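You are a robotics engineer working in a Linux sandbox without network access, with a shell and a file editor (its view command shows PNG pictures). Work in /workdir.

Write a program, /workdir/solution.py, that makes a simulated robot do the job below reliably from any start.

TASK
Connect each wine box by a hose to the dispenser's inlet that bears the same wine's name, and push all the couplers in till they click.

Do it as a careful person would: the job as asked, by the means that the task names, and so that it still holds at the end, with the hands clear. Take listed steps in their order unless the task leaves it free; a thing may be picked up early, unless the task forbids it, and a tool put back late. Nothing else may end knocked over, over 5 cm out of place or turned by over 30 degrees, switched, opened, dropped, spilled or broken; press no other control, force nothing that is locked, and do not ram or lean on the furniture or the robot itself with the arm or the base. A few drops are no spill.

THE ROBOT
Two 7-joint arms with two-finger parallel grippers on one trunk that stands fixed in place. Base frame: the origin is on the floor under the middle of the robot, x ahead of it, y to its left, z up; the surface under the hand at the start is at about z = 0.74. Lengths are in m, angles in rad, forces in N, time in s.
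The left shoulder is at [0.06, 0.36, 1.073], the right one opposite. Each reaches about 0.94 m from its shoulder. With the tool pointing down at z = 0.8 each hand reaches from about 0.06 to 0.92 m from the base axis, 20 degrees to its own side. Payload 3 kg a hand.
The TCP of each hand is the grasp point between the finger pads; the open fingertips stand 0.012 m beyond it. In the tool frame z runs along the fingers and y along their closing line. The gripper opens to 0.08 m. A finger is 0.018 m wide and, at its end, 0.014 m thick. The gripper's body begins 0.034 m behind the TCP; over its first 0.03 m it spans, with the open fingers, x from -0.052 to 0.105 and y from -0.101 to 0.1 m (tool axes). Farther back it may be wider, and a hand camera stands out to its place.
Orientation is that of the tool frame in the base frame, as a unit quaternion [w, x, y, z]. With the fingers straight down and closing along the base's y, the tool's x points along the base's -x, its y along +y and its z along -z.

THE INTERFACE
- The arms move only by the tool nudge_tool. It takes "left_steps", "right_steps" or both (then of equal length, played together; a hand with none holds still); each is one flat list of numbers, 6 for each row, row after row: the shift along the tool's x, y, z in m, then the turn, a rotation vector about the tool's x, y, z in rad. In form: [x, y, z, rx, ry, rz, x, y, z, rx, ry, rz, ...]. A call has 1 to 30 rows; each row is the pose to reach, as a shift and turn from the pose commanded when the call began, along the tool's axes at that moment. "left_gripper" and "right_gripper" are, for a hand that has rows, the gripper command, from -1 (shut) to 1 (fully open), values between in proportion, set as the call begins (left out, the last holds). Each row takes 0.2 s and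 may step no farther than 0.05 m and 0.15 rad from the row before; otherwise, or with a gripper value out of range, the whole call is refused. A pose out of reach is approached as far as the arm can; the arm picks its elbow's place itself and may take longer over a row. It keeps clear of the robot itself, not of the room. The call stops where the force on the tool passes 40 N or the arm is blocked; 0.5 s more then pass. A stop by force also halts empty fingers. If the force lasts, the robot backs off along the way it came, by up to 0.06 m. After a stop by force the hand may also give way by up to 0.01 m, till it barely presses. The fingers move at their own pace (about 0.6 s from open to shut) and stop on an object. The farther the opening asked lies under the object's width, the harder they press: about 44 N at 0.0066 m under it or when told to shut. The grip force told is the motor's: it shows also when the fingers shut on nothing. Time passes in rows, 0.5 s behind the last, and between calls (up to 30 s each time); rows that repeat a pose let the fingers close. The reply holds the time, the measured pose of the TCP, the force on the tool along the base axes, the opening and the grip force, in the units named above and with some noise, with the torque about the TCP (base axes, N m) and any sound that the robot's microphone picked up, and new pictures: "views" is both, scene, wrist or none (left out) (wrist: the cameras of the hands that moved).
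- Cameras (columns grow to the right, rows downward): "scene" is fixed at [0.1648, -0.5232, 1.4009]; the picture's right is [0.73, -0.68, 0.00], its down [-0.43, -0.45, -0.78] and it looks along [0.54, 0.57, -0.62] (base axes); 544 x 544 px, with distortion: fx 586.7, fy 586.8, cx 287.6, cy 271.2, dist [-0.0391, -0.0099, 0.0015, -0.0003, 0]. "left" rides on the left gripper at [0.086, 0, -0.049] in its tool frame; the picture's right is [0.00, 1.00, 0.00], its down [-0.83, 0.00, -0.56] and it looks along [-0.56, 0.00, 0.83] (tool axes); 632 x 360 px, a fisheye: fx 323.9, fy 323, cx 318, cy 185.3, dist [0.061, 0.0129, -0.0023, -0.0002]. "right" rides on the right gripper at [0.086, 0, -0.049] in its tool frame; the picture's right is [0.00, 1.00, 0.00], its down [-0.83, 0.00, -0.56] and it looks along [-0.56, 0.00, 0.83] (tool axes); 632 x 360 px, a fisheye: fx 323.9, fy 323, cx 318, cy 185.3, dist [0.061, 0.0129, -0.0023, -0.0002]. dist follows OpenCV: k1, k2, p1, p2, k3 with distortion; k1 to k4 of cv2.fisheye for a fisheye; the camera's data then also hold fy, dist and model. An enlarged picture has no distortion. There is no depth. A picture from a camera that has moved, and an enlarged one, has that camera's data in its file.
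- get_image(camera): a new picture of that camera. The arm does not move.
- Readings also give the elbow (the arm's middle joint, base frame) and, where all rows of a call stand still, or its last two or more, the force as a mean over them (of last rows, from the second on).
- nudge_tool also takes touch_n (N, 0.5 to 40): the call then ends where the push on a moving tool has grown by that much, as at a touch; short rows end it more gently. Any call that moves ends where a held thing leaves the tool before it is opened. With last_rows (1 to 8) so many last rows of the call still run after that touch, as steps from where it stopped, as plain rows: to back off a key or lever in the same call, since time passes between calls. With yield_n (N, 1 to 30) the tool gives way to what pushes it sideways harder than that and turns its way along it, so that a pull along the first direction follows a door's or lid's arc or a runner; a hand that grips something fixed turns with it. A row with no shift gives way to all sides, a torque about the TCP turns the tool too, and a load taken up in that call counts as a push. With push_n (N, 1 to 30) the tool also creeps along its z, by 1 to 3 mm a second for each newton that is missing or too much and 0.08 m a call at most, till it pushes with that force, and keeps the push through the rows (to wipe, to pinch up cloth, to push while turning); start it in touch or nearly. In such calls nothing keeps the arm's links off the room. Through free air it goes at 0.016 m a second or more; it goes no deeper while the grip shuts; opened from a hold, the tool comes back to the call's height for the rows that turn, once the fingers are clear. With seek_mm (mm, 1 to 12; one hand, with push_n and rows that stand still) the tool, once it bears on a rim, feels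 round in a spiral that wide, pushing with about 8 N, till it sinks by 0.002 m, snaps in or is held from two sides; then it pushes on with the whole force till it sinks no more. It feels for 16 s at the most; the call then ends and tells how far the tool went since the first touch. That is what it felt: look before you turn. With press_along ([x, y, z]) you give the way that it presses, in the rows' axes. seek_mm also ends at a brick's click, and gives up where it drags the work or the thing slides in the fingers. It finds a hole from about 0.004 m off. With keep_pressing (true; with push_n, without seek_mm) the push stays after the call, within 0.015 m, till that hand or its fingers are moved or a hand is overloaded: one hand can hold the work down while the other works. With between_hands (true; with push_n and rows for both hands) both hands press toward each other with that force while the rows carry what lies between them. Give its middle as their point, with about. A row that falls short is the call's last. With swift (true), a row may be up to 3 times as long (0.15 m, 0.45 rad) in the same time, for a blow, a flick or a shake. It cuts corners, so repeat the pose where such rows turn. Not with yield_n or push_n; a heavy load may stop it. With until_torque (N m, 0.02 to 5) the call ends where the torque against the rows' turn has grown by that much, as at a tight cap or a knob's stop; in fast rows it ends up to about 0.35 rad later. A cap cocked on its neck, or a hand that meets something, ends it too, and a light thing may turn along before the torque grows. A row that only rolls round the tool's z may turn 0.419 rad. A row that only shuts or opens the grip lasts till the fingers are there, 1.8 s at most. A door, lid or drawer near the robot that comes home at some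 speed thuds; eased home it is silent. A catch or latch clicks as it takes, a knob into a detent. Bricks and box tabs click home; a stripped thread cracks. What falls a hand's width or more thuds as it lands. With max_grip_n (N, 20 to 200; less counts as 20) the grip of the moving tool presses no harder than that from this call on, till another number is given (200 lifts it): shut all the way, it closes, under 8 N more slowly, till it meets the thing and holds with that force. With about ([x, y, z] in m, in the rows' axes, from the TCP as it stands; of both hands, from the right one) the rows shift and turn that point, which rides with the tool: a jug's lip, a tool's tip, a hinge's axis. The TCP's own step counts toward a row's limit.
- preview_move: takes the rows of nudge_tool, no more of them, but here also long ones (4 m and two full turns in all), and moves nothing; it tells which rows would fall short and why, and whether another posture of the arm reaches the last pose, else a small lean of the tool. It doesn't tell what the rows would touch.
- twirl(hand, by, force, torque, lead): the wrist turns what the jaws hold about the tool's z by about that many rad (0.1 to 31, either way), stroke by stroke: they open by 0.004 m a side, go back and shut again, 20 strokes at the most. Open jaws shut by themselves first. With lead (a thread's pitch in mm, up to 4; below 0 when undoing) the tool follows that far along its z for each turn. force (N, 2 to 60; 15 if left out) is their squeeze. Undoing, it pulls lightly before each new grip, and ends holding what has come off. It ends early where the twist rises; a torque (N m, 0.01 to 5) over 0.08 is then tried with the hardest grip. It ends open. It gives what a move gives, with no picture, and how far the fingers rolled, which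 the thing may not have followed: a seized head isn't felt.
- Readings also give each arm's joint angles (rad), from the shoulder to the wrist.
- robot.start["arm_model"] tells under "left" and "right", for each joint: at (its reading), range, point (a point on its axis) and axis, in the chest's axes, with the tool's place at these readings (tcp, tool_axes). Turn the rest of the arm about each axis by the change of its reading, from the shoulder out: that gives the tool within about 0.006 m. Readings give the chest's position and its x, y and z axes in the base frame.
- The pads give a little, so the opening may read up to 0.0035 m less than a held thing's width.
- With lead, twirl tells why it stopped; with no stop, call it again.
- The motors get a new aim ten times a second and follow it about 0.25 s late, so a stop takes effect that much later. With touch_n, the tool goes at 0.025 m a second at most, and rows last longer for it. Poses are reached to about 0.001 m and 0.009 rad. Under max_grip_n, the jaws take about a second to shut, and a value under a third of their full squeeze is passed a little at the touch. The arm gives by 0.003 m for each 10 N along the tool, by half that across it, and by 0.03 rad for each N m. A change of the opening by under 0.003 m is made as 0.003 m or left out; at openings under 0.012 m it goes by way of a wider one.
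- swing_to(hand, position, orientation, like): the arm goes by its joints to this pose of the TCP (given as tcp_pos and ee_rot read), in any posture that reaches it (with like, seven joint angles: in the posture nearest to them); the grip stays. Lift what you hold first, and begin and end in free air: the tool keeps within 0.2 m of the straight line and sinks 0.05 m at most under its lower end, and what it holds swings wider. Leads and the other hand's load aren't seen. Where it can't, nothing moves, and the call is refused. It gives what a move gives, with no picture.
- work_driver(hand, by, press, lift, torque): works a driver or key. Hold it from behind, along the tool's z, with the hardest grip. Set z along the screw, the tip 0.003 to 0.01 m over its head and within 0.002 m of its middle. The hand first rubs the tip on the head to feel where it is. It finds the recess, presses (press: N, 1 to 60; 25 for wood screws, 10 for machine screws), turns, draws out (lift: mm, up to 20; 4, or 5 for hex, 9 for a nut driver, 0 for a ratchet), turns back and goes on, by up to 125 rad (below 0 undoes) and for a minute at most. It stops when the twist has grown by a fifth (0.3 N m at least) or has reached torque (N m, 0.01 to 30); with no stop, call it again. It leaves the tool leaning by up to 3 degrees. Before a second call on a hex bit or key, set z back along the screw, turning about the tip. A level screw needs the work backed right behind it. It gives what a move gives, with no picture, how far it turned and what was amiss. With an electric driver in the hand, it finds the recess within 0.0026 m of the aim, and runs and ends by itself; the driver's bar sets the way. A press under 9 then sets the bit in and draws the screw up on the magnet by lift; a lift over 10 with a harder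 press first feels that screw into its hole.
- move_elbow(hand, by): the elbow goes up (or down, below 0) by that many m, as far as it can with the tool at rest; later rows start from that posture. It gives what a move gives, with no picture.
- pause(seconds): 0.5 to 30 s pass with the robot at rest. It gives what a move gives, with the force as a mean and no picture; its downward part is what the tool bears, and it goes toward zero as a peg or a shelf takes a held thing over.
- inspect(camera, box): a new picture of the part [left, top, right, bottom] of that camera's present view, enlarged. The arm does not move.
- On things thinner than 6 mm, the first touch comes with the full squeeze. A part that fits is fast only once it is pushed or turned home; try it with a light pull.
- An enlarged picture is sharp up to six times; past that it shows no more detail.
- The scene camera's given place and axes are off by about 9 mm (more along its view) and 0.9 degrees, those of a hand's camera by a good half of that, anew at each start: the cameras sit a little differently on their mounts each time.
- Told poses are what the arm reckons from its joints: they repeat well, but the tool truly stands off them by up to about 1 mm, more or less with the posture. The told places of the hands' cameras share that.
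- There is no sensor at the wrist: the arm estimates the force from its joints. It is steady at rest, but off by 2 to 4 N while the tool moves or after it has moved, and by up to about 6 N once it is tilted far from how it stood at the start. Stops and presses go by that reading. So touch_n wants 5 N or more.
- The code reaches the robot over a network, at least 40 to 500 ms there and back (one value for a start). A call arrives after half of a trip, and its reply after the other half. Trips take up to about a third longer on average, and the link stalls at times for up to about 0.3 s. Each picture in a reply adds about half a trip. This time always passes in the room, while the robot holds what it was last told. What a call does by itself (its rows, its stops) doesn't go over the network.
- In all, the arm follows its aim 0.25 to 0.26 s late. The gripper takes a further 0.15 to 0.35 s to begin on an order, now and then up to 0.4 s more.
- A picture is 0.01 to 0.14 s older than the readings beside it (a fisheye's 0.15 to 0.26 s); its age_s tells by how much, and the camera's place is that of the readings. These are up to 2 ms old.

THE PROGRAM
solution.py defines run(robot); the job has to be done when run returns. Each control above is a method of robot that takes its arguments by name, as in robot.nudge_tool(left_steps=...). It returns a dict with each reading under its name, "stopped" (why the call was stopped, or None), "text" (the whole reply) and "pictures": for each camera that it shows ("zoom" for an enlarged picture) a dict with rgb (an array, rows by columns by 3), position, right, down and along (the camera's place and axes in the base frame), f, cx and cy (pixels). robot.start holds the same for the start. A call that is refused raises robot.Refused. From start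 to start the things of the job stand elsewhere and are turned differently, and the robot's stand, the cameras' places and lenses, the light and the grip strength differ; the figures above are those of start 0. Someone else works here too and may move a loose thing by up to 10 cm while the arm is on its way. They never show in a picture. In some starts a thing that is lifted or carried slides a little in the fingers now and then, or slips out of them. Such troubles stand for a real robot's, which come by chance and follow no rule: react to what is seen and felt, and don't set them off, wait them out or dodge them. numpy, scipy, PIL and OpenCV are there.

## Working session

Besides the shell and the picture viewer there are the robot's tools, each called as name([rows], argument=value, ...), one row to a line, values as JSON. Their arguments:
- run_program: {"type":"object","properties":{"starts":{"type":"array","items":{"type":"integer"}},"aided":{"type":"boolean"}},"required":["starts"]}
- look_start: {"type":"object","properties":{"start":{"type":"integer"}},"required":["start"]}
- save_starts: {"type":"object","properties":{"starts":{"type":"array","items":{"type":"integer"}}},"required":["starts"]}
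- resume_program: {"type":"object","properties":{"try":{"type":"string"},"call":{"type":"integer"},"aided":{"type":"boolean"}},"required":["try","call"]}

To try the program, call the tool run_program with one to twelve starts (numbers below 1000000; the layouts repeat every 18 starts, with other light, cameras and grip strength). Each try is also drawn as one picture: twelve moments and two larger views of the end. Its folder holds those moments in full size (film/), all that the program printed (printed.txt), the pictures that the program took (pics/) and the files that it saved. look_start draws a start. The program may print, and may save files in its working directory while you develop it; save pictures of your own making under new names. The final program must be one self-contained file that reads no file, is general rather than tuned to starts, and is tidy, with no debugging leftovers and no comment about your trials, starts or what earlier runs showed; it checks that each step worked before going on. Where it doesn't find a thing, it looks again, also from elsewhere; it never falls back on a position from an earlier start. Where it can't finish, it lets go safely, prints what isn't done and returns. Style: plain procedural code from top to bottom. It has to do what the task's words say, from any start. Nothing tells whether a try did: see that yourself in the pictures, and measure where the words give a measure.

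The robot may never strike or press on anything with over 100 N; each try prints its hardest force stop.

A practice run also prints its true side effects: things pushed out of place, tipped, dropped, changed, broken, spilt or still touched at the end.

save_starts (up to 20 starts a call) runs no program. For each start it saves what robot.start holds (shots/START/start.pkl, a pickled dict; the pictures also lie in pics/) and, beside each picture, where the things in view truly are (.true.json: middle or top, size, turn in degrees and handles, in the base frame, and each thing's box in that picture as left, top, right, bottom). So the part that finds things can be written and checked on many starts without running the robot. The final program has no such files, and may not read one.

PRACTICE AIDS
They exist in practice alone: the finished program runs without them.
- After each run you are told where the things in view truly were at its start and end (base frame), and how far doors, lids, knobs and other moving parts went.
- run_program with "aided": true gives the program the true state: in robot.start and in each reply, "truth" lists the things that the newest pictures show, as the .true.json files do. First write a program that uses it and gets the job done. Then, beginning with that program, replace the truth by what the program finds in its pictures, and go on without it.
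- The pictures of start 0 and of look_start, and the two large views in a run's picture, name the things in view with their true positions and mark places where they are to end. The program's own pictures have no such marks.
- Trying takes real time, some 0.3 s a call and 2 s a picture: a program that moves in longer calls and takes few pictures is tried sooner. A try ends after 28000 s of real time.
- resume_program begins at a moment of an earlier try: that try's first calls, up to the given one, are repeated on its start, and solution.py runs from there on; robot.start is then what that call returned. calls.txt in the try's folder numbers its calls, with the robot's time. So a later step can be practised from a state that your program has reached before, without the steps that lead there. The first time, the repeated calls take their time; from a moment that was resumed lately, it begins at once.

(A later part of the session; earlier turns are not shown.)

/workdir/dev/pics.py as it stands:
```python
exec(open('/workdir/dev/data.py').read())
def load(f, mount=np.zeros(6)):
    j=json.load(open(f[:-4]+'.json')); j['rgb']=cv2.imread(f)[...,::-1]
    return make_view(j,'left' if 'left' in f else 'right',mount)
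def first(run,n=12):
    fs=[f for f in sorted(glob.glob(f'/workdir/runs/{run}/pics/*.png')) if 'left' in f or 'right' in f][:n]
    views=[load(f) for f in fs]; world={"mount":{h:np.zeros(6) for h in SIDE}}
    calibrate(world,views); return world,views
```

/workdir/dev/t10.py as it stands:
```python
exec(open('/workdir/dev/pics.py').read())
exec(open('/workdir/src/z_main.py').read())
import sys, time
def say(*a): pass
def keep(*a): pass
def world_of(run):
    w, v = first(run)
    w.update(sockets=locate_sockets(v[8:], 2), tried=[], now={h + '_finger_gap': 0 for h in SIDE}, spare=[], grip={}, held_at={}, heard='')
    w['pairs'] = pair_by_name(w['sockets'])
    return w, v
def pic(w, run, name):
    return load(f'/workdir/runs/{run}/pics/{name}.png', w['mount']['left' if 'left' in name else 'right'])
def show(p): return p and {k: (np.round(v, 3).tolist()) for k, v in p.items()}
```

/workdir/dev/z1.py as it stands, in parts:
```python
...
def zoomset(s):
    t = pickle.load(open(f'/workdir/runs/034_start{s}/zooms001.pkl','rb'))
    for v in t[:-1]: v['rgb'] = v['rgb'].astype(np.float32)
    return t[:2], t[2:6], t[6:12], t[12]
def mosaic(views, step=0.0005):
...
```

```bash
cd /workdir && cat src/h_hoses.py
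```

```text
# ---------------------------------------------------------------- handling the hoses

def feel_grip(world, hand):
    """How the coupler sits in the fingers, as its pin's tip and way in the tool's axes; None if it can't be plugged so."""
    if not holds(world, hand) or not 0.014 < finger_gap(world, hand) < 0.0178:
        say("grip gap", finger_gap(world, hand))  #D
        return None
    picture = world["robot"].inspect(camera=hand, box=[228, 180, 408, 360])["pictures"]["zoom"]
    view = make_view(picture, hand, world["mount"][hand])
    tip, way, match = fit_held(view, *tool(world, hand))
    finger_ends = np.array([[0.009, 0, 0.012], [-0.009, 0, 0.012]])
    free_length = ((tip - finger_ends) @ way).min()
    askew = np.degrees(np.arccos(min(way @ NOMINAL_GRIP[1], 1)))
    say("grip", hand, "tip", 1000 * hand_axes(0, LEAN, 0) @ tip, "way", np.degrees(hand_axes(0, LEAN, 0) @ way)[1:], "match", match, "free", 1000 * free_length, "gap", 1000 * finger_gap(world, hand))  #D
    keep("grip", view, tool(world, hand), tip, way)  #D
    return (tip, way) if match > 0.35 and free_length > PIN_LENGTH + 0.001 and askew < 18 else None


def look_down_on(world, hand, near, yaw, within):
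    """Find the coupler at this pose from right above it; give it, those round it and the picture, or None."""
    for _ in range(3):
        choices = np.array([[*(np.r_[near[:2], HIGH] - back * heading(yaw)), yaw, LEAN, 0] for back in (0.042, 0.02, 0, -0.02)])
        above = choices[np.minimum(spare_reach(hand, choices), 0.005).argmax()]
        hover(world, {hand: above}, still=3, **{hand + "_gripper": 1.0})
        view = look(world, hand)
        couplers = lying_couplers(world, [view])
        pose = min(couplers, key=lambda c: apart(c, near) + abs(wrap(c[2] - near[2])) / 3000, default=None)
        say("look down", hand, near, "found", pose)  #D
        if pose is None or apart(pose, near) > within:
            return None
        if apart(pose, near) < 0.03:
            break
        near = pose
    return pose, couplers, view


def grasp(world, hand, plan):
    """Come down as planned and shut the fingers; tell whether they hold something."""
    goal = plan["stance"]
    say("grasp", hand, goal, "gap", plan["gap"], "cost", plan["cost"], "twist", plan["twist"], "pull", plan["pull"])  #D
    move(world, {hand: at_level(goal, HIGH)}, **{hand + "_gripper": plan["gap"] / 0.04 - 1})
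    if move(world, {hand: at_level(goal, goal[2] + 0.02)}, step=0.02, touch_n=10):
        move(world, {hand: goal}, step=0.004, still=1, touch_n=8)
    say("landed", 1000 * (tool(world, hand)[0] - goal[:3]))  #D
    if np.linalg.norm(tool(world, hand)[0] - goal[:3]) > 0.008:
        return False
    set_fingers(world, hand, 0)
    return holds(world, hand)


def let_go(world, hand):
    set_fingers(world, hand, max(finger_gap(world, hand) + 0.014, 0.025))
    rise(world, hand, HIGH)


def tow(world, goals):
    """Carry couplers to these stances, off the table and clear of the boxes; tell whether nothing held them back."""
    for hand in goals:
        bend_wrist(world, hand)
    now = {hand: stance(world, hand) for hand in goals}
    legs = [{hand: at_level(pose, max(pose[2], LOW)) for hand, pose in leg.items()} for leg in (now, goals)]
    path = np.vstack([np.linspace(legs[0][hand], legs[1][hand], 20) for hand in goals])
    if clearance(hand_hull(path, np.full(len(path), 0.02)), standing_blocks(world["sockets"])).min() < 0.004:
        legs[1:1] = [{hand: np.r_[min(pose[0], 0.63), pose[1:]] for hand, pose in leg.items()} for leg in legs]
    legs = [leg for leg, last in zip(legs + [goals], [now] + legs) if any(np.abs(leg[hand] - last[hand]).max() > 0.003 for hand in goals)]
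    return all(move(world, leg, step=0.025, turn=6, touch_n=12) for leg in legs)


def lay_down(world, hand, pose, lean):
    """Lay the held coupler on the table at this pose, and let go."""
    place = on_table(pose, np.array([-GRIP_BACK]), np.zeros(1))[0] + (GRIP_RISE + 0.001) * UP
    say("lay down", hand, pose)  #D
    tow(world, {hand: np.r_[place[:2], LOW, pose[2], lean, 0]})
    move(world, {hand: at_level(stance(world, hand), place[2])}, step=0.005, touch_n=7)
    let_go(world, hand)


def waiting_stance(hand, socket):
    """Where a hand keeps the hose nearly straight and off the table while its other end is at this socket."""
    return np.array([0.66, socket["place"][1] + SIDE[hand] * 0.42, HIGH + 0.06, SIDE[hand] * 60, LEAN, 0])


def put_aside(world, hand):
    """Lay what the hand holds on bare table, with the hose stretched out if its other end is plugged."""
    for pair in world["pairs"]:
        if holds(world, hand) and pair[OTHER[hand]]["filled"] and not pair[hand]["filled"]:
            tow(world, {hand: waiting_stance(hand, pair[OTHER[hand]])})
    if holds(world, hand):
        lay_down(world, hand, free_spot(world, hand, look(world, hand), stance(world, hand)[[0, 1, 3]]), LEAN)


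def take(world, hand, near, yaw, within):
    """Pick up the coupler at this pose so that it can be plugged, pulling it clear or laying it out anew where need be."""
    for _ in range(4):
        found = look_down_on(world, hand, near, yaw, within)
        plan = found and plan_grasp(world, hand, *found)
        if not plan:
            return False
        near, yaw = found[0], plan["stance"][3]
        gripped = grasp(world, hand, plan)
        if gripped and plan["pull"]:
            way = -plan["pull"] * heading(near[2])
            way[0] += np.clip(0.68 - near[0] - way[0], -0.05, 0)
            shift(world, hand, way + 0.002 * UP, step=0.005, touch_n=10)
            near = near + np.r_[(tool(world, hand)[0] - plan["stance"][:3])[:2], 0]
        elif gripped and finger_gap(world, hand) > 0.012:
            shift(world, hand, 0.03 * UP, step=0.015, still=3)
            world["grip"][hand] = feel_grip(world, hand)
            if world["grip"][hand]:
                return True
            if holds(world, hand) and finger_gap(world, hand) > 0.012:
                near = free_spot(world, hand, found[2], near)
                crosswise = plan["twist"] * (finger_gap(world, hand) > 0.026)
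                lay_down(world, hand, near + [0, 0, crosswise], plan["stance"][4])
                near[:2], yaw = tool(world, hand)[0][:2], near[2]
        if holds(world, hand):
            let_go(world, hand)
        world["tried"].append(plan["stance"])
    return False


def outer_limit(world, hand, socket):
    """How far out on a hand's side its end may lie, if it is to reach its socket without going round a plugged hose."""
    plugged = [SIDE[hand] * s["place"][1] for s in world["sockets"] if s["filled"]]
    return min([out - 0.035 for out in plugged if out > SIDE[hand] * socket["place"][1]], default=np.inf)


def draw_out(world, hand, limit):
    """Draw the held hose along till its other end follows, is within the limit and is free to be taken.

    The other hand watches from above.  Give that end's pose and the yaw to take it with, or None.
    """
    other, before, patience = OTHER[hand], [], 0
    for out in np.arange(max(SIDE[hand] * tool(world, hand)[0][1] + 0.01, HOSE_SPAN - limit - 0.025), HOSE_SPAN + 0.15, 0.025):
        goal = at_level(stance(world, hand), LOW)
        way = out - SIDE[hand] * goal[1]
        goal[:2] += np.clip(0.62 - goal[0], -0.6 * way, 0.6 * way), SIDE[hand] * way
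        if goal[0] < 0.65:
            goal[3] += np.clip(SIDE[hand] * 80 - goal[3], -500 * way, 500 * way)
        if not tow(world, {hand: goal}) or not holds(world, hand):
            return None
        if not before or SIDE[other] * tool(world, other)[0][1] > HOSE_SPAN - out + 0.06:
            hover(world, {other: mirrored(other, 0.6, HOSE_SPAN - out - 0.04, HIGH + 0.04, 0, LEAN)}, still=3, **{other + "_gripper": 1.0})
        view = look(world, other)
        couplers = lying_couplers(world, [view])
        gone = [b for b in before if all(apart(b, c) > 0.008 for c in couplers)]
        moved = [c for c in couplers if all(apart(c, b) > 0.008 for b in before) and any(apart(c, g) < 0.04 for g in gone)]
        ends = [c for c in moved if abs(apart(c, goal) - HOSE_SPAN) < 0.025]
        before = couplers
        plan = len(ends) == 1 and plan_grasp(world, other, ends[0], couplers, view)
        say("drawn to", goal[:2], "moved", moved, "length", [apart(c, goal) for c in moved], plan and (plan["cost"], plan["pull"]), world["now"][hand + "_ft_force"])  #D
        if plan and not plan["pull"]:
            patience += 2 if out < HOSE_SPAN + 0.07 else 15
            about_to_pass_under = (np.abs(crossings(world, view, ends[0]) + 0.035) < 0.013).any()
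            if plan["cost"] < patience + 6 * about_to_pass_under:
                world["spare"] += [c for c in couplers if c is not ends[0]]
                return ends[0], plan["stance"][3]
    return None


def guess_hoses(couplers):
    """The couplers two by two as they are likely to share a hose; a lone one gets a made-up mate."""
    options = [(abs(apart(a, b) - HOSE_SPAN - 0.01) + 0.3 * abs(a[0] - b[0]), a, b) for a, b in itertools.combinations(couplers, 2)]
    options += [(0.1, a, np.array([a[0], a[1] - np.sign(a[2]) * HOSE_SPAN, -a[2]])) for a in couplers]
    hoses = []
    for _, *ends in sorted(options, key=lambda option: option[0]):
        if not any(has_end(hose, end) for hose in hoses for end in ends):
            hoses.append(ends)
    return hoses


def has_end(hose, coupler):
    return any(end is coupler for end in hose)


def hardship(world, hose, pairs):
    """How awkward a hose is for the last of these pairs, once the others are plugged and their hoses lie over it."""
    plugged = [s for s in world["sockets"] if s["filled"]] + [s for pair in pairs[:-1] for s in pair.values()]
    first_end = max(hose, key=lambda end: end[1] if pairs[-1]["left"]["box"] else -end[1])
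    aside = min([abs((np.r_[first_end[:2], 0] - s["place"]) @ heading(s["yaw"] + 90)) for s in plugged], default=1)
    middle = np.mean([end[0] - 0.15 * heading(end[2])[0] for end in hose])
    off_centre = max(30 * (middle - 0.66), 15 * (0.61 - middle), 40 * (0.585 - min(end[0] for end in hose)), 0)
    return np.clip(250 * (0.06 - aside), 0, 5) + len(plugged) * off_centre


def total_hardship(world, hoses, coupler, pairs):
    """The least hardship of all these pairs, if the first gets this coupler's hose."""
    costs = np.array([[hardship(world, hose, pairs[:k + 1]) + 100 * ((k == 0) != has_end(hose, coupler))
                       for k in range(len(pairs))] for hose in hoses])
    return costs[linear_sum_assignment(costs)].sum()


def take_first_end(world, pairs, views):
    """Take a coupler for the first of these pairs, by choice on the box's side and of a hose that would be awkward later."""
    if len(lying_couplers(world, views)) < sum(not s["filled"] for s in world["sockets"]):
        views = views + look_from(world, 0.59, 0.42, 0.26, 0, 40)
    couplers = lying_couplers(world, views)
    hoses, offers = guess_hoses(couplers), []
    for (hand, socket), pose in itertools.product(pairs[0].items(), couplers):
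        view = min(views, key=lambda v: apart(v["place"], pose))
        plan = SIDE[hand] * heading(pose[2])[1] > -0.3 and plan_grasp(world, hand, pose, couplers, view)
        if plan:
            detour = 0 if socket["box"] else 1.5 if outer_limit(world, hand, socket) > 1 else 5
            astray = 10 * max(0.1 - SIDE[hand] * pose[1], 0)
            offers.append((0.6 * plan["cost"] + detour + astray + total_hardship(world, hoses, pose, pairs), hand, pose, plan["stance"]))
    say("offers", [(round(o[0], 1), o[1][0], (100 * o[2][:2]).round().astype(int).tolist()) for o in sorted(offers, key=lambda o: o[0])])  #D
    if not offers:
        return False
    _, hand, pose, goal = min(offers, key=lambda offer: offer[0])
    taken = take(world, hand, pose, goal[3], 0.12)
    world["tried"].append(goal)
    world["spare"] = couplers
    return taken


def take_other_end(world, pair):
    """With one end of a hose in a hand, get the other end into the other hand; tell whether both hold."""
    limits = {hand: outer_limit(world, hand, pair[hand]) for hand in SIDE}
    for _ in range(4):
        lead = next((hand for hand in SIDE if holds(world, hand)), None)
        end = lead and draw_out(world, lead, min(limits[OTHER[lead]], 0.1 if pair[lead]["box"] else 1))
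        if not end:
            return False
        if take(world, OTHER[lead], *end, 0.025) and holds(world, lead):
            if pair[lead]["box"] or SIDE[lead] * tool(world, lead)[0][1] < limits[lead]:
                return True
            put_aside(world, lead)
    return False


def take_again(world, hand):
    """Pick up the end that this hand held last: the coupler near that place that is not one of the spare hoses'."""
    place = world["held_at"][hand]
    for offset in ((0, 0), (-0.06, 0.12), (-0.06, -0.12)):
        hover(world, {hand: np.r_[np.clip(place[0] + offset[0], 0.55, 0.66), place[1] + offset[1], HIGH + 0.05, 0, LEAN, 0]},
              still=3, **{hand + "_gripper": 1.0})
        couplers = lying_couplers(world, [look(world, hand)])
        loose = [c for c in couplers if apart(c, place) < 0.25 and not any(apart(c, s) < 0.02 and abs(wrap(c[2] - s[2])) < 30 for s in world["spare"])]
        say("again", hand, place, loose)  #D
        if loose:
            return take(world, hand, min(loose, key=lambda c: apart(c, place)), 0, 0.04)
    return False


def bring_up(world, goals, pair):
    """Carry the held ends to their stances.

    A loop that slid over the table would sweep spare hoses off it, so the second end comes down from high above.
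    """
    if ends_in(pair):
        span = apart(pair["left"]["place"], pair["right"]["place"])
        height = SOCKET_Z + np.sqrt(max(0.42 ** 2 - span ** 2, 0.11 ** 2))
        if not tow(world, {hand: at_level(goal, height) for hand, goal in goals.items()}):
            return False
        world["robot"].get_image(camera="scene")  #D
    return tow(world, goals)


def sight_socket(world, hand, socket):
    """Measure a socket from just in front of it, with the camera that also sees the pin; tell whether it was there."""
    view = look(world, hand)
    ring = ring_near(view, socket["place"], socket["yaw"])
    zoom = look_closer(world, view, ring, 70)
    keep("ring", view, zoom, {k: v for k, v in socket.items() if k != "views"}, tool(world, hand))  #D
    place, yaw, sharpness = fit_mouth(zoom, ring, socket["yaw"])
    say("socket", place, yaw, "by", 1000 * (place - socket["place"]), yaw - socket["yaw"], "sharp", sharpness)  #D
    if sharpness < 0.45 or abs(place[2] - SOCKET_Z) > 0.004:
        return False
    socket.update(place=place, yaw=yaw)
    return True


def slide_in(world, hand, socket, roll):
    """Slide the lined-up pin into the mouth of its socket; tell whether it went in."""
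    grip = world["grip"][hand]
    if move(world, {hand: line_up(hand, socket, grip, 0.004, roll)}, step=0.012, still=2):
        move(world, {hand: line_up(hand, socket, grip, -0.007, roll)}, step=0.001, touch_n=6)
    place, axes = tool(world, hand)
    say("slid", 1000 * (socket["place"] - place - axes @ grip[0]) @ heading(socket["yaw"]), world["now"][hand + "_ft_force"])  #D
    return (place + axes @ grip[0] - socket["place"]) @ heading(socket["yaw"]) > 0.0023


def push_home(world, hand, socket):
    """Push the coupler in, turning along with a box that gives way; tell whether it clicked."""
    yaw = socket["yaw"]
    for force in (28, 30, 30, 30):
        place, axes = tool(world, hand)
        nudge(world, {hand: np.zeros((12, 6))}, push_n=force, yield_n=3, press_along=(heading(yaw) @ axes).tolist())
        say("push short", 1000 * (socket["place"] - tool(world, hand)[0] - tool(world, hand)[1] @ world["grip"][hand][0]) @ heading(socket["yaw"]), stance(world, hand)[3:], world["now"][hand + "_ft_force"], world["heard"])  #D
        if world["heard"].rfind("snap") > world["heard"].rfind("pop"):
            return True
        if not holds(world, hand):
            break
        if socket["box"]:
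            turn = np.clip((place - tool(world, hand)[0]) @ heading(yaw + 90) / BOX_DEPTH, -0.1, 0.1)
            nudge(world, {hand: np.r_[0, 0, 0, turn * UP @ axes]}, about=world["grip"][hand][0].tolist())
            yaw += np.degrees(turn)
    return False


def plug(world, hand, pair):
    """Line the held coupler up with its socket by sight, push it home and let go.

    A coupler that sits badly in the fingers is laid down, to be taken anew.  Tell whether the work
    can go on without a new look at the boxes.
    """
    other, socket = OTHER[hand], pair[hand]
    for attempt in range(3):
        roll, room = plug_room(world["sockets"], hand, socket, world["grip"][hand])
        say("plug", hand, socket["place"], "roll", roll, "room", room)  #D
        if room < 0.001:
            break
        goals = {hand: line_up(hand, socket, world["grip"][hand], 0.042, roll)}
        if holds(world, other):
            goals[other] = waiting_stance(other, socket)
        if not (bring_up(world, goals, pair) if attempt == 0 else move(world, goals, step=0.005)):
            return not all(holds(world, each) for each in goals)
        world["robot"].get_image(camera="scene")  #D
        world["grip"][hand] = feel_grip(world, hand)
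        if not sight_socket(world, hand, socket):
            return False
        if not world["grip"][hand]:
            break
        world["heard"] = ""
        entered = slide_in(world, hand, socket, roll)
        if entered and push_home(world, hand, socket):
            socket["filled"] = True
            set_fingers(world, hand, 0.028)
            shift(world, hand, -0.04 * tool(world, hand)[1][:, 2], step=0.015)
            hover(world, {hand: mirrored(hand, 0.58, max(0.36, SIDE[hand] * socket["place"][1]), HIGH + 0.05, 0, LEAN)})
            return True
        shift(world, hand, -0.03 * heading(socket["yaw"]), step=0.004)
        if entered or not holds(world, hand):
            return False
    put_aside(world, hand)
    return True


def connect(world, pairs, views):
    """Join the first of these pairs by one hose, the inlet first, or finish that job where one end is in already."""
    pair = pairs[0]
    going = ends_in(pair) or take_first_end(world, pairs, views)
    for _ in range(8):
        todo = sorted([hand for hand in SIDE if not pair[hand]["filled"]], key=lambda hand: pair[hand]["box"])
        if not todo:
            world["tried"] = []
        if not going or not todo:
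            return
        if all(holds(world, hand) for hand in todo):
            going = plug(world, todo[0], pair)
        else:
            going = take_again(world, todo[0]) if len(todo) == 1 else take_other_end(world, pair)


def ends_in(pair):
    return sum(socket["filled"] for socket in pair.values())
```

```bash
cd /workdir && cat src/b_camera.py src/d_couplers.py && cat build.sh log.sh dev/debug.py dev/ed.py
```

```text
# ---------------------------------------------------------------- cameras

def unit(v):
    return v / np.maximum(np.linalg.norm(v, axis=-1, keepdims=True), 1e-12)


def heading(yaw):
    """The level unit vector at this many degrees from the base's x."""
    yaw = np.radians(yaw)
    return np.stack([np.cos(yaw), np.sin(yaw), 0 * yaw], -1)


def bearing(v):
    return np.degrees(np.arctan2(v[..., 1], v[..., 0]))


def wrap(angle, period=360):
    return (angle + period / 2) % period - period / 2


def make_view(picture, hand, mount):
    """A picture with its camera's place, corrected by how the camera truly sits on its mount."""
    view = dict(picture, hand=hand)
    view["told"] = np.array(picture["position"], float), np.array([picture[k] for k in ("right", "down", "along")])
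    view["rgb"] = np.asarray(picture["rgb"], np.float32)
    return remount(view, mount)


def remount(view, mount):
    place, axes = view["told"]
    view["place"] = place + mount[:3] @ axes
    view["axes"] = Rotation.from_rotvec(mount[3:]).as_matrix().T @ axes
    return view


def project(view, points):
    """Pixels of base-frame points; points behind the camera land outside the picture."""
    x, y, z = np.moveaxis((points - view["place"]) @ view["axes"].T, -1, 0)
    if view.get("model") == "fisheye":
        radius = np.hypot(x, y) + 1e-9
        angle = np.minimum(np.arctan2(radius, z), 1.5)
        scale = angle * np.polyval([*view["dist"][::-1], 1], angle ** 2) / radius
    else:
        scale = 1 / np.maximum(z, 1e-6)
    return np.stack([view["cx"] + view["f"] * x * scale, view["cy"] + view.get("fy", view["f"]) * y * scale], -1)


def at_height(view, point, height):
    """Where the line of sight to this point is at that height."""
    way = point - view["place"]
    return view["place"] + way * (height - view["place"][2]) / way[2]


def pick(image, pixels):
    """The image's values at these pixels, and which of them lie inside it."""
    inside = (pixels >= 0).all(-1) & (pixels <= [image.shape[1] - 1, image.shape[0] - 1]).all(-1)
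    flat = np.clip(pixels.reshape(-1, 2), -1, 2000).astype(np.float32)
    grid = np.resize(flat, (len(flat) // 1024 + 1, 1024, 2))
    values = cv2.remap(image, grid, None, cv2.INTER_LINEAR, borderMode=cv2.BORDER_REPLICATE)
    return values.reshape(-1, *image.shape[2:])[:len(flat)].reshape(pixels.shape[:-1] + image.shape[2:]), inside


def sample(view, points, image=None):
    return pick(view["rgb"] if image is None else image, project(view, points))


def contrast(view, curves, image, step):
    """The colour change across each point of base-frame curves; nought outside the picture."""
    pixels = project(view, curves)
    across = step * unit(np.gradient(pixels, axis=-2))[..., ::-1] * [1, -1]
    (near, near_in), (far, far_in) = pick(image, pixels + across), pick(image, pixels - across)
    return np.linalg.norm(near - far, axis=-1) * near_in * far_in


def descend(misfit, guess, steps, *fixed):
    """The least misfit near a guess, sought with first steps of these sizes."""
    options = {"initial_simplex": np.vstack([guess, guess + np.diag(steps)]), "xatol": 0.01}
    return minimize(misfit, guess, fixed, "Nelder-Mead", options=options).x


# ---------------------------------------------------------------- couplers

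def tints(view):
    """How much paler, bluer and warmer than the table top each pixel is."""
    red, green, blue = np.moveaxis(np.log(view["rgb"] + 8), -1, 0)
    image = np.dstack([red, blue - green, red - green])
    x, y = np.meshgrid(np.arange(0.55, 0.75, 0.005), np.arange(-0.5, 0.5, 0.005))
    values, inside = sample(view, np.stack([x, y, np.full_like(x, TABLE)], -1), image)
    return image - np.median(values[inside] if inside.any() else image.reshape(-1, 3), 0)


def on_table(poses, ahead, left):
    """Points at a lying coupler's height, ahead and to the left of poses [x, y, yaw]."""
    poses = np.asarray(poses, float)[..., None, :]
    points = ahead[..., None] * heading(poses[..., 2]) + left[..., None] * heading(poses[..., 2] + 90)
    return points + poses * [1, 1, 0] + (TABLE + BODY_RADIUS) * UP


def coupler_score(view, image, poses):
    """How much these poses look like a pale body on darker ground, how full it is, and how blue its collar."""
    def tint(ahead, left):
        grid = np.meshgrid(ahead, left)
        values, inside = sample(view, on_table(poses, grid[0].ravel() / 1000, grid[1].ravel() / 1000), image)
        return (values * inside.all(-1)[..., None, None]).reshape(-1, len(left), len(ahead), 3).mean(2)

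    along = np.linspace(-13, 13, 7)
    lines, flanks = tint(along, [-7, -4, 4, 7])[..., 0], tint(along, [-11, 11])[..., 0]
    ends = tint([-13, 13], [-6, 0, 6])[..., 0].mean(1) - tint([-17.5, 17.5], [-6, 6])[..., 0].mean(1)
    collar = tint([-22, -19], [-2, 2])[..., 1].mean(1)
    return 2 * (lines.mean(1) - flanks.mean(1)) + ends + collar, lines.min(1) - flanks.min(1), collar


def find_couplers(view):
    """Poses [x, y, yaw] of the bodies of the couplers in one picture; the pin points along yaw."""
    image = tints(view)
    x, y = np.meshgrid(np.arange(0.46, 0.88, 0.002), np.arange(-0.72, 0.72, 0.002), indexing="ij")
    values, inside = sample(view, np.stack([x, y, np.full_like(x, TABLE + BODY_RADIUS)], -1), image)
    blue = ndimage.gaussian_filter(values[..., 1] * inside, 1)
    steps = np.array(list(itertools.product(range(-2, 3), repeat=3)))
    fits = []
    for i, j in np.argwhere((blue > 0.15) & (blue == ndimage.maximum_filter(blue, 7))):
        yaws = np.arange(-180, 180, 6.0)
        poses = np.column_stack([[x[i, j], y[i, j]] + 0.02 * heading(yaws)[:, :2], yaws])
        for size in (2, 2, 1, 0.5, 0):
            score, fullness, collar = coupler_score(view, image, poses)
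            best = score.argmax()
            poses = poses[best] + size * steps * [0.0007, 0.0007, 2]
        if score[best] > 1.5 and fullness[best] > 0.45 and collar[best] > 0.25:
            fits.append((score[best], poses[0]))
    found = []
    for _, pose in sorted(fits, key=lambda fit: -fit[0]):
        if all(apart(pose, other) > 0.015 for other in found):
            found.append(pose)
    return found


def apart(one, other):
    """The level distance between two places or poses."""
    return np.hypot(one[0] - other[0], one[1] - other[1])


def held_outline():
    """Edges of a held coupler as its hand's camera sees them: ahead of its front, to the left and up."""
    def arc(ahead, radius, first, last):
        turn = np.radians(np.linspace(first, last, 16))
        return np.column_stack([np.linspace(*np.broadcast_to(ahead, 2), 16), radius * np.sin(turn), radius * np.cos(turn)])

    rim = [arc(0, BODY_RADIUS, *span) for span in ((-80, 0), (0, 80), (95, 150), (-150, -95))]
    flanks = [arc((-0.001, -0.008), BODY_RADIUS, turn, turn) for turn in (-84.7, 84.7)]
    pin = [arc(PIN_LENGTH, 0.0024, -60, 60)] + [arc((0.004, 0.01), PIN_RADIUS, turn, turn) for turn in (-88, 88)]
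    groove = [arc(ahead, BODY_RADIUS, -50, 50) for ahead in (-0.012, -0.017, -BODY_LENGTH)]
    return np.array(rim + flanks + pin + groove)


def fit_held(view, place, axes):
    """The held coupler's tip and direction in the tool's axes, and how well that fits the picture."""
    level = hand_axes(0, LEAN, 0).T
    outline = held_outline()

    def seat(offsets):
        turn = Rotation.from_euler("yz", offsets[..., 3:] * [-1, 1], degrees=True).as_matrix()
        middle = (offsets[..., :3] / 1000 + [GRIP_BACK, 0, -GRIP_RISE]) @ level.T
        return middle + BODY_LENGTH / 2 * (level @ turn)[..., 0], level @ turn

    def misfit(offsets, image, step, thin=1):
        front, frame = seat(offsets)
        curves = front[..., None, None, :] + np.einsum("...ij,cnj->...cni", frame, outline[:, ::thin])
        change = contrast(view, place + curves @ axes.T, image, step)
        return -(change / (change + 15)).mean((-1, -2))

    soft, sharp = (cv2.GaussianBlur(view["rgb"], (0, 0), blur) for blur in (3, 1))
    fits = []
    for pitch in range(-16, 17, 4):
        grid = np.array(list(itertools.product(np.arange(-9, 15, 0.5), (-0.6, 0, 0.6), np.arange(-6, 9.1, 1.5), [pitch], (-3, 0, 3))))
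        fits.append(descend(misfit, grid[misfit(grid, soft, 3, 3).argmin()], [0.3, 0.3, 1, 1.5, 1], soft, 3))
    best = sorted(fits, key=lambda fit: misfit(fit, sharp, 1))[:3]
    offsets = min([descend(misfit, fit, [0.1, 0.1, 0.3, 0.5, 0.3], sharp, 1) for fit in best], key=lambda fit: misfit(fit, sharp, 1))
    front, frame = seat(offsets)
    return front + PIN_LENGTH * frame[:, 0], frame[:, 0], -misfit(offsets, sharp, 1)
#!/bin/bash
# build.sh dev [main file] | final
cd /workdir
if [ "$1" = final ]; then cat src/*.py | grep -v '#D$' > solution.py
else cat src/[a-y]_*.py dev/debug.py ${2:-src/z_main.py} > solution.py; fi
python3 -m py_compile solution.py && wc -l solution.py
#!/bin/bash
# log.sh run start [all]: the log without the routine lines
f=/workdir/runs/$1_start$2/log.txt
sed -E 's/stopped in row.*hand\): the force on the tool changed.*/touch/; s/np.float64//g; s/\{.push_n.: 28, .yield_n.: 3\} //; s/ 35.0 0.000\]/]/' $f | { if [ -n "$3" ]; then cat; else grep -vE "\[\[0.7[4-7][0-9] [-0-9.]+ 0.(79|80)[0-9] .*touch$|heard: snap\] \[\]|look down|swing|elbow|^ *[0-9]+ (plug|socket|landed|slid|ease)|moved \[\] length|way \[-?0\.[0-9]+ -?0\.[0-9]+\] match 0.[56].*gap 16|push short -1[34].*snap$"; fi; } | cut -c1-${W:-135}


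import pickle
np.set_printoptions(precision=3, suppress=True, linewidth=200)
DEBUG = {"calls": 0, "n": 0, "clock": 0, "log": open("log.txt", "w")}
def fmt(a):
    if isinstance(a, (float, np.floating)): return "%.3f" % a if abs(a) < 1 else "%.1f" % a
    if isinstance(a, np.ndarray) and a.ndim == 1: return "[" + " ".join(fmt(float(v)) for v in a) + "]"
    if isinstance(a, list): return "[" + " ".join(fmt(v) for v in a) + "]"
    if isinstance(a, tuple): return "(" + " ".join(fmt(v) for v in a) + ")"
    return str(a)
def say(*a):
    print("%5.0f" % DEBUG["clock"], *[fmt(v) for v in a], file=DEBUG["log"], flush=True)
def keep(name, *things):
    DEBUG["n"] += 1
    things = [dict(t, rgb=t["rgb"].astype(np.uint8)) if isinstance(t, dict) and "rgb" in t else t for t in things]
    pickle.dump(things, open("%s%03d.pkl" % (name, DEBUG["n"]), "wb"))
def trace(world, rows, options, reply):
    DEBUG["clock"] = reply["clock"]
    heard = [l for l in reply["text"].splitlines() if l.startswith("heard")]
    short = [l[38:] for l in reply["text"].splitlines() if "short" in l]
    if reply["stopped"] or heard or short:
        say("   !", *rows, [stance(world, h) for h in rows], (reply["stopped"] or "")[:70], heard, [l[:110] for l in short])
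import re
def sub(f, old, new):
    p = '/workdir/src/' + f; s = open(p).read()
    assert s.count(old) == 1, (f, s.count(old), old[:60])
    open(p, 'w').write(s.replace(old, new))
def put(f, name, new):
    """replace a whole top-level function (new may be empty)"""
    p = '/workdir/src/' + f; s = open(p).read()
    m = re.search(r'^def %s\(.*?(?=^def |^# ---|\Z)' % name, s, re.S | re.M)
    assert m, name
    tail = s[m.end():]
    new = new.strip('\n')
    s = s[:m.start()] + (new + '\n\n\n' if new else '') + tail
    open(p, 'w').write(s.rstrip('\n') + '\n')
```

```bash
cd /workdir && cat dev/z1.py dev/z2.py dev/z3.py dev/mkresume.py dev/at.py; ls runs | tail -30; nproc
```

```text
exec(open('/workdir/dev/t10.py').read())
import pickle
def zoomset(s):
    t = pickle.load(open(f'/workdir/runs/034_start{s}/zooms001.pkl','rb'))
    for v in t[:-1]: v['rgb'] = v['rgb'].astype(np.float32)
    return t[:2], t[2:6], t[6:12], t[12]
def mosaic(views, step=0.0005):
    x, y = np.meshgrid(np.arange(0.80, 0.50, -step), np.arange(0.47, -0.47, -step), indexing='ij')
    P = np.stack([x, y, np.full_like(x, TABLE + 0.004)], -1)
    out = np.zeros(x.shape + (3,), np.float32); best = np.full(x.shape, 9.0)
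    for v in views:
        val, ins = sample(v, P)
        d = np.linalg.norm(P - v['place'], axis=-1) + 9 * ~ins
        m = d < best; out[m] = val[m]; best[m] = d[m]
    return out
exec(open('/workdir/dev/z1.py').read())
def hose_map(world, views):
    x, y = np.meshgrid(np.arange(0.536, 0.8, 0.002), np.arange(-0.6, 0.6, 0.002), indexing="ij")
    points = np.stack([x, y, np.full_like(x, TABLE + 0.005)], -1)
    covered = np.where(y > 0, *(on_hose(view, points) for view in views[:2]))
    return points, covered & (clearance(points[..., None, :], standing_blocks(world["sockets"])) > 0.004)
rows=[]
for s in (126,127,128,129,130,131,133,134,139):
    ov, zo, near, socks = zoomset(s)
    w = dict(sockets=socks, now={h + '_finger_gap': 0 for h in SIDE})
    cs = lying_couplers(w, ov)
    P, cov = hose_map(w, ov)
    heaps, n = ndimage.label(ndimage.binary_dilation(cov))
    at = [heaps[cov][np.linalg.norm(P[cov] - on_table(c, np.array([-0.035]), np.zeros(1)), axis=1).argmin()] for c in cs]
    print(s, [((100*c[:2]).round().astype(int).tolist(), int(a)) for c, a in zip(cs, at)])
    col = np.random.RandomState(1).randint(60,255,(n+1,3)); col[0]=0
    rows.append(col[heaps][::-1, ::-1].astype(np.uint8))
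rows.append(rows[0]*0)
cv2.imwrite('/tmp/m.png', np.hstack([np.vstack(rows[:5]), np.vstack(rows[5:])]))
import glob, json
for f in sorted(glob.glob('/workdir/runs/03[03]*/pics/000_scene.json')): print(np.round(json.load(open(f))['position'],2), end=' ')
exec(open('/workdir/dev/z1.py').read())
def mask(rgb, a=0.17, b=0.07):
    rgb = rgb.astype(np.float32)
    red, green, _ = np.moveaxis(np.log((rgb + 8) / (cv2.medianBlur(rgb.astype(np.uint8), 51) + 8.0)), -1, 0)
    return (red > a) & (red - green > b)
import random
random.seed(int(sys.argv[1]))
fs = ['/workdir/runs/033_start134/pics/%s.png' % n for n in ('059_right','062_right','119_right')]
for r in ('033_start126','033_start129','033_start139','033_start127','033_start140','030_start124', '033_start132', '030_start120', '030_start119'):
    c = [f for f in sorted(glob.glob(f'/workdir/runs/{r}/pics/*.png')) if 'left' in f or 'right' in f][14:]
    fs += random.sample(c, 1)
out=[]
for f in fs:
    im = cv2.imread(f); m = mask(im[..., ::-1]); o = im.copy(); o[m] = (0,0,255); out.append(o)
cv2.imwrite('/tmp/m.png', np.vstack([np.hstack(out[i:i+3]) for i in range(0,12,3)]))
# mkresume.py RUN_startS nfilled: a main that starts with a known world
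exec(open('/workdir/dev/t10.py').read())
run, n = sys.argv[1], int(sys.argv[2])
w, v = world_of(run)
for s in w['sockets']:
    if s['box']: s['place'] = s['place'] + max(way_to_rail(w, s), 0) * heading(s['yaw'])
for p in unfinished(w)[:n]:
    for s in p.values(): s['filled'] = True
S = [dict(place=s['place'].round(4).tolist(), yaw=float(s['yaw']), box=bool(s['box']), filled=s['filled']) for s in w['sockets']]
P = [{h: [i for i, t in enumerate(w['sockets']) if t is s][0] for h, s in p.items()} for p in w['pairs']]
main = open('/workdir/src/z_main.py').read()
main = main.replace('    views = first_look(world)\n', f'''    world["mount"] = {{h: np.array(m) for h, m in {dict((h, m.tolist()) for h, m in w['mount'].items())}.items()}}
    world["sockets"] = [dict(s, place=np.array(s["place"])) for s in {S}]
    views = look_over(world)
''').replace('pair_by_name(world["sockets"])', f'[{{h: world["sockets"][i] for h, i in p.items()}} for p in {P}]').replace('range(WINES + 6)', f'range({sys.argv[3] if len(sys.argv) > 3 else 3})')
open('/workdir/dev/resume.py', 'w').write(main)
import sys, glob, json, os
# at.py run start t0 t1: pictures taken between these times
run, start, t0, t1 = sys.argv[1], sys.argv[2], float(sys.argv[3]), float(sys.argv[4])
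d = f"runs/{run}_start{start}"
calls = [l.split() for l in open(d + "/calls.txt") if l[0].isdigit()]
times = [float(c[1]) for c in calls if c[3] in ("get_image", "inspect")]
pics = [p for p in sorted(glob.glob(d + "/pics/*.png"), key=lambda p: int(os.path.basename(p).split("_")[0])) if not os.path.basename(p).startswith("000")]
kinds = sys.argv[5:] or ["left", "right"]
out = [(p, t) for p, t in zip(pics, times) if t0 <= t <= t1 and any(k in os.path.basename(p) for k in kinds)]
print(" ".join(f"{os.path.basename(p)}@{t:.0f}" for p, t in out), len(pics), len(times), file=sys.stderr)
print(" ".join(p for p, t in out))
030_start125
030_start135
031_start118
031_start121
031_start123
031_start125
032_start118
032_start121
032_start123
032_start125
033_start126
033_start127
033_start128
033_start129
033_start130
033_start131
033_start132
033_start133
033_start134
033_start139
033_start140
034_start126
034_start127
034_start128
034_start129
034_start130
034_start131
034_start133
034_start134
034_start139
2
```

```bash
cd /workdir && cat dev/t10.py; ls shots | head -30; python3 - <<'E'
import sys
sys.argv=['x']
exec(open('/workdir/dev/z1.py').read())
rows=[]
for s in (126,127,128,131,133,134):
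    ov, zo, near, socks = zoomset(s)
    m = mosaic(near+ov, 0.001).astype(np.uint8)
    cv2.putText(m, str(s%18), (5,25), 0, 0.8, (255,255,0), 2)
    rows.append(m)
cv2.imwrite('/tmp/m.png', np.vstack([np.hstack(rows[i:i+2]) for i in range(0,6,2)])[..., ::-1])
E
```

```text
exec(open('/workdir/dev/pics.py').read())
exec(open('/workdir/src/z_main.py').read())
import sys, time
def say(*a): pass
def keep(*a): pass
def world_of(run):
    w, v = first(run)
    w.update(sockets=locate_sockets(v[8:], 2), tried=[], now={h + '_finger_gap': 0 for h in SIDE}, spare=[], grip={}, held_at={}, heard='')
    w['pairs'] = pair_by_name(w['sockets'])
    return w, v
def pic(w, run, name):
    return load(f'/workdir/runs/{run}/pics/{name}.png', w['mount']['left' if 'left' in name else 'right'])
def show(p): return p and {k: (np.round(v, 3).tolist()) for k, v in p.items()}
0
1
10
11
12
13
14
15
16
17
2
3
4
5
6
7
8
9
```

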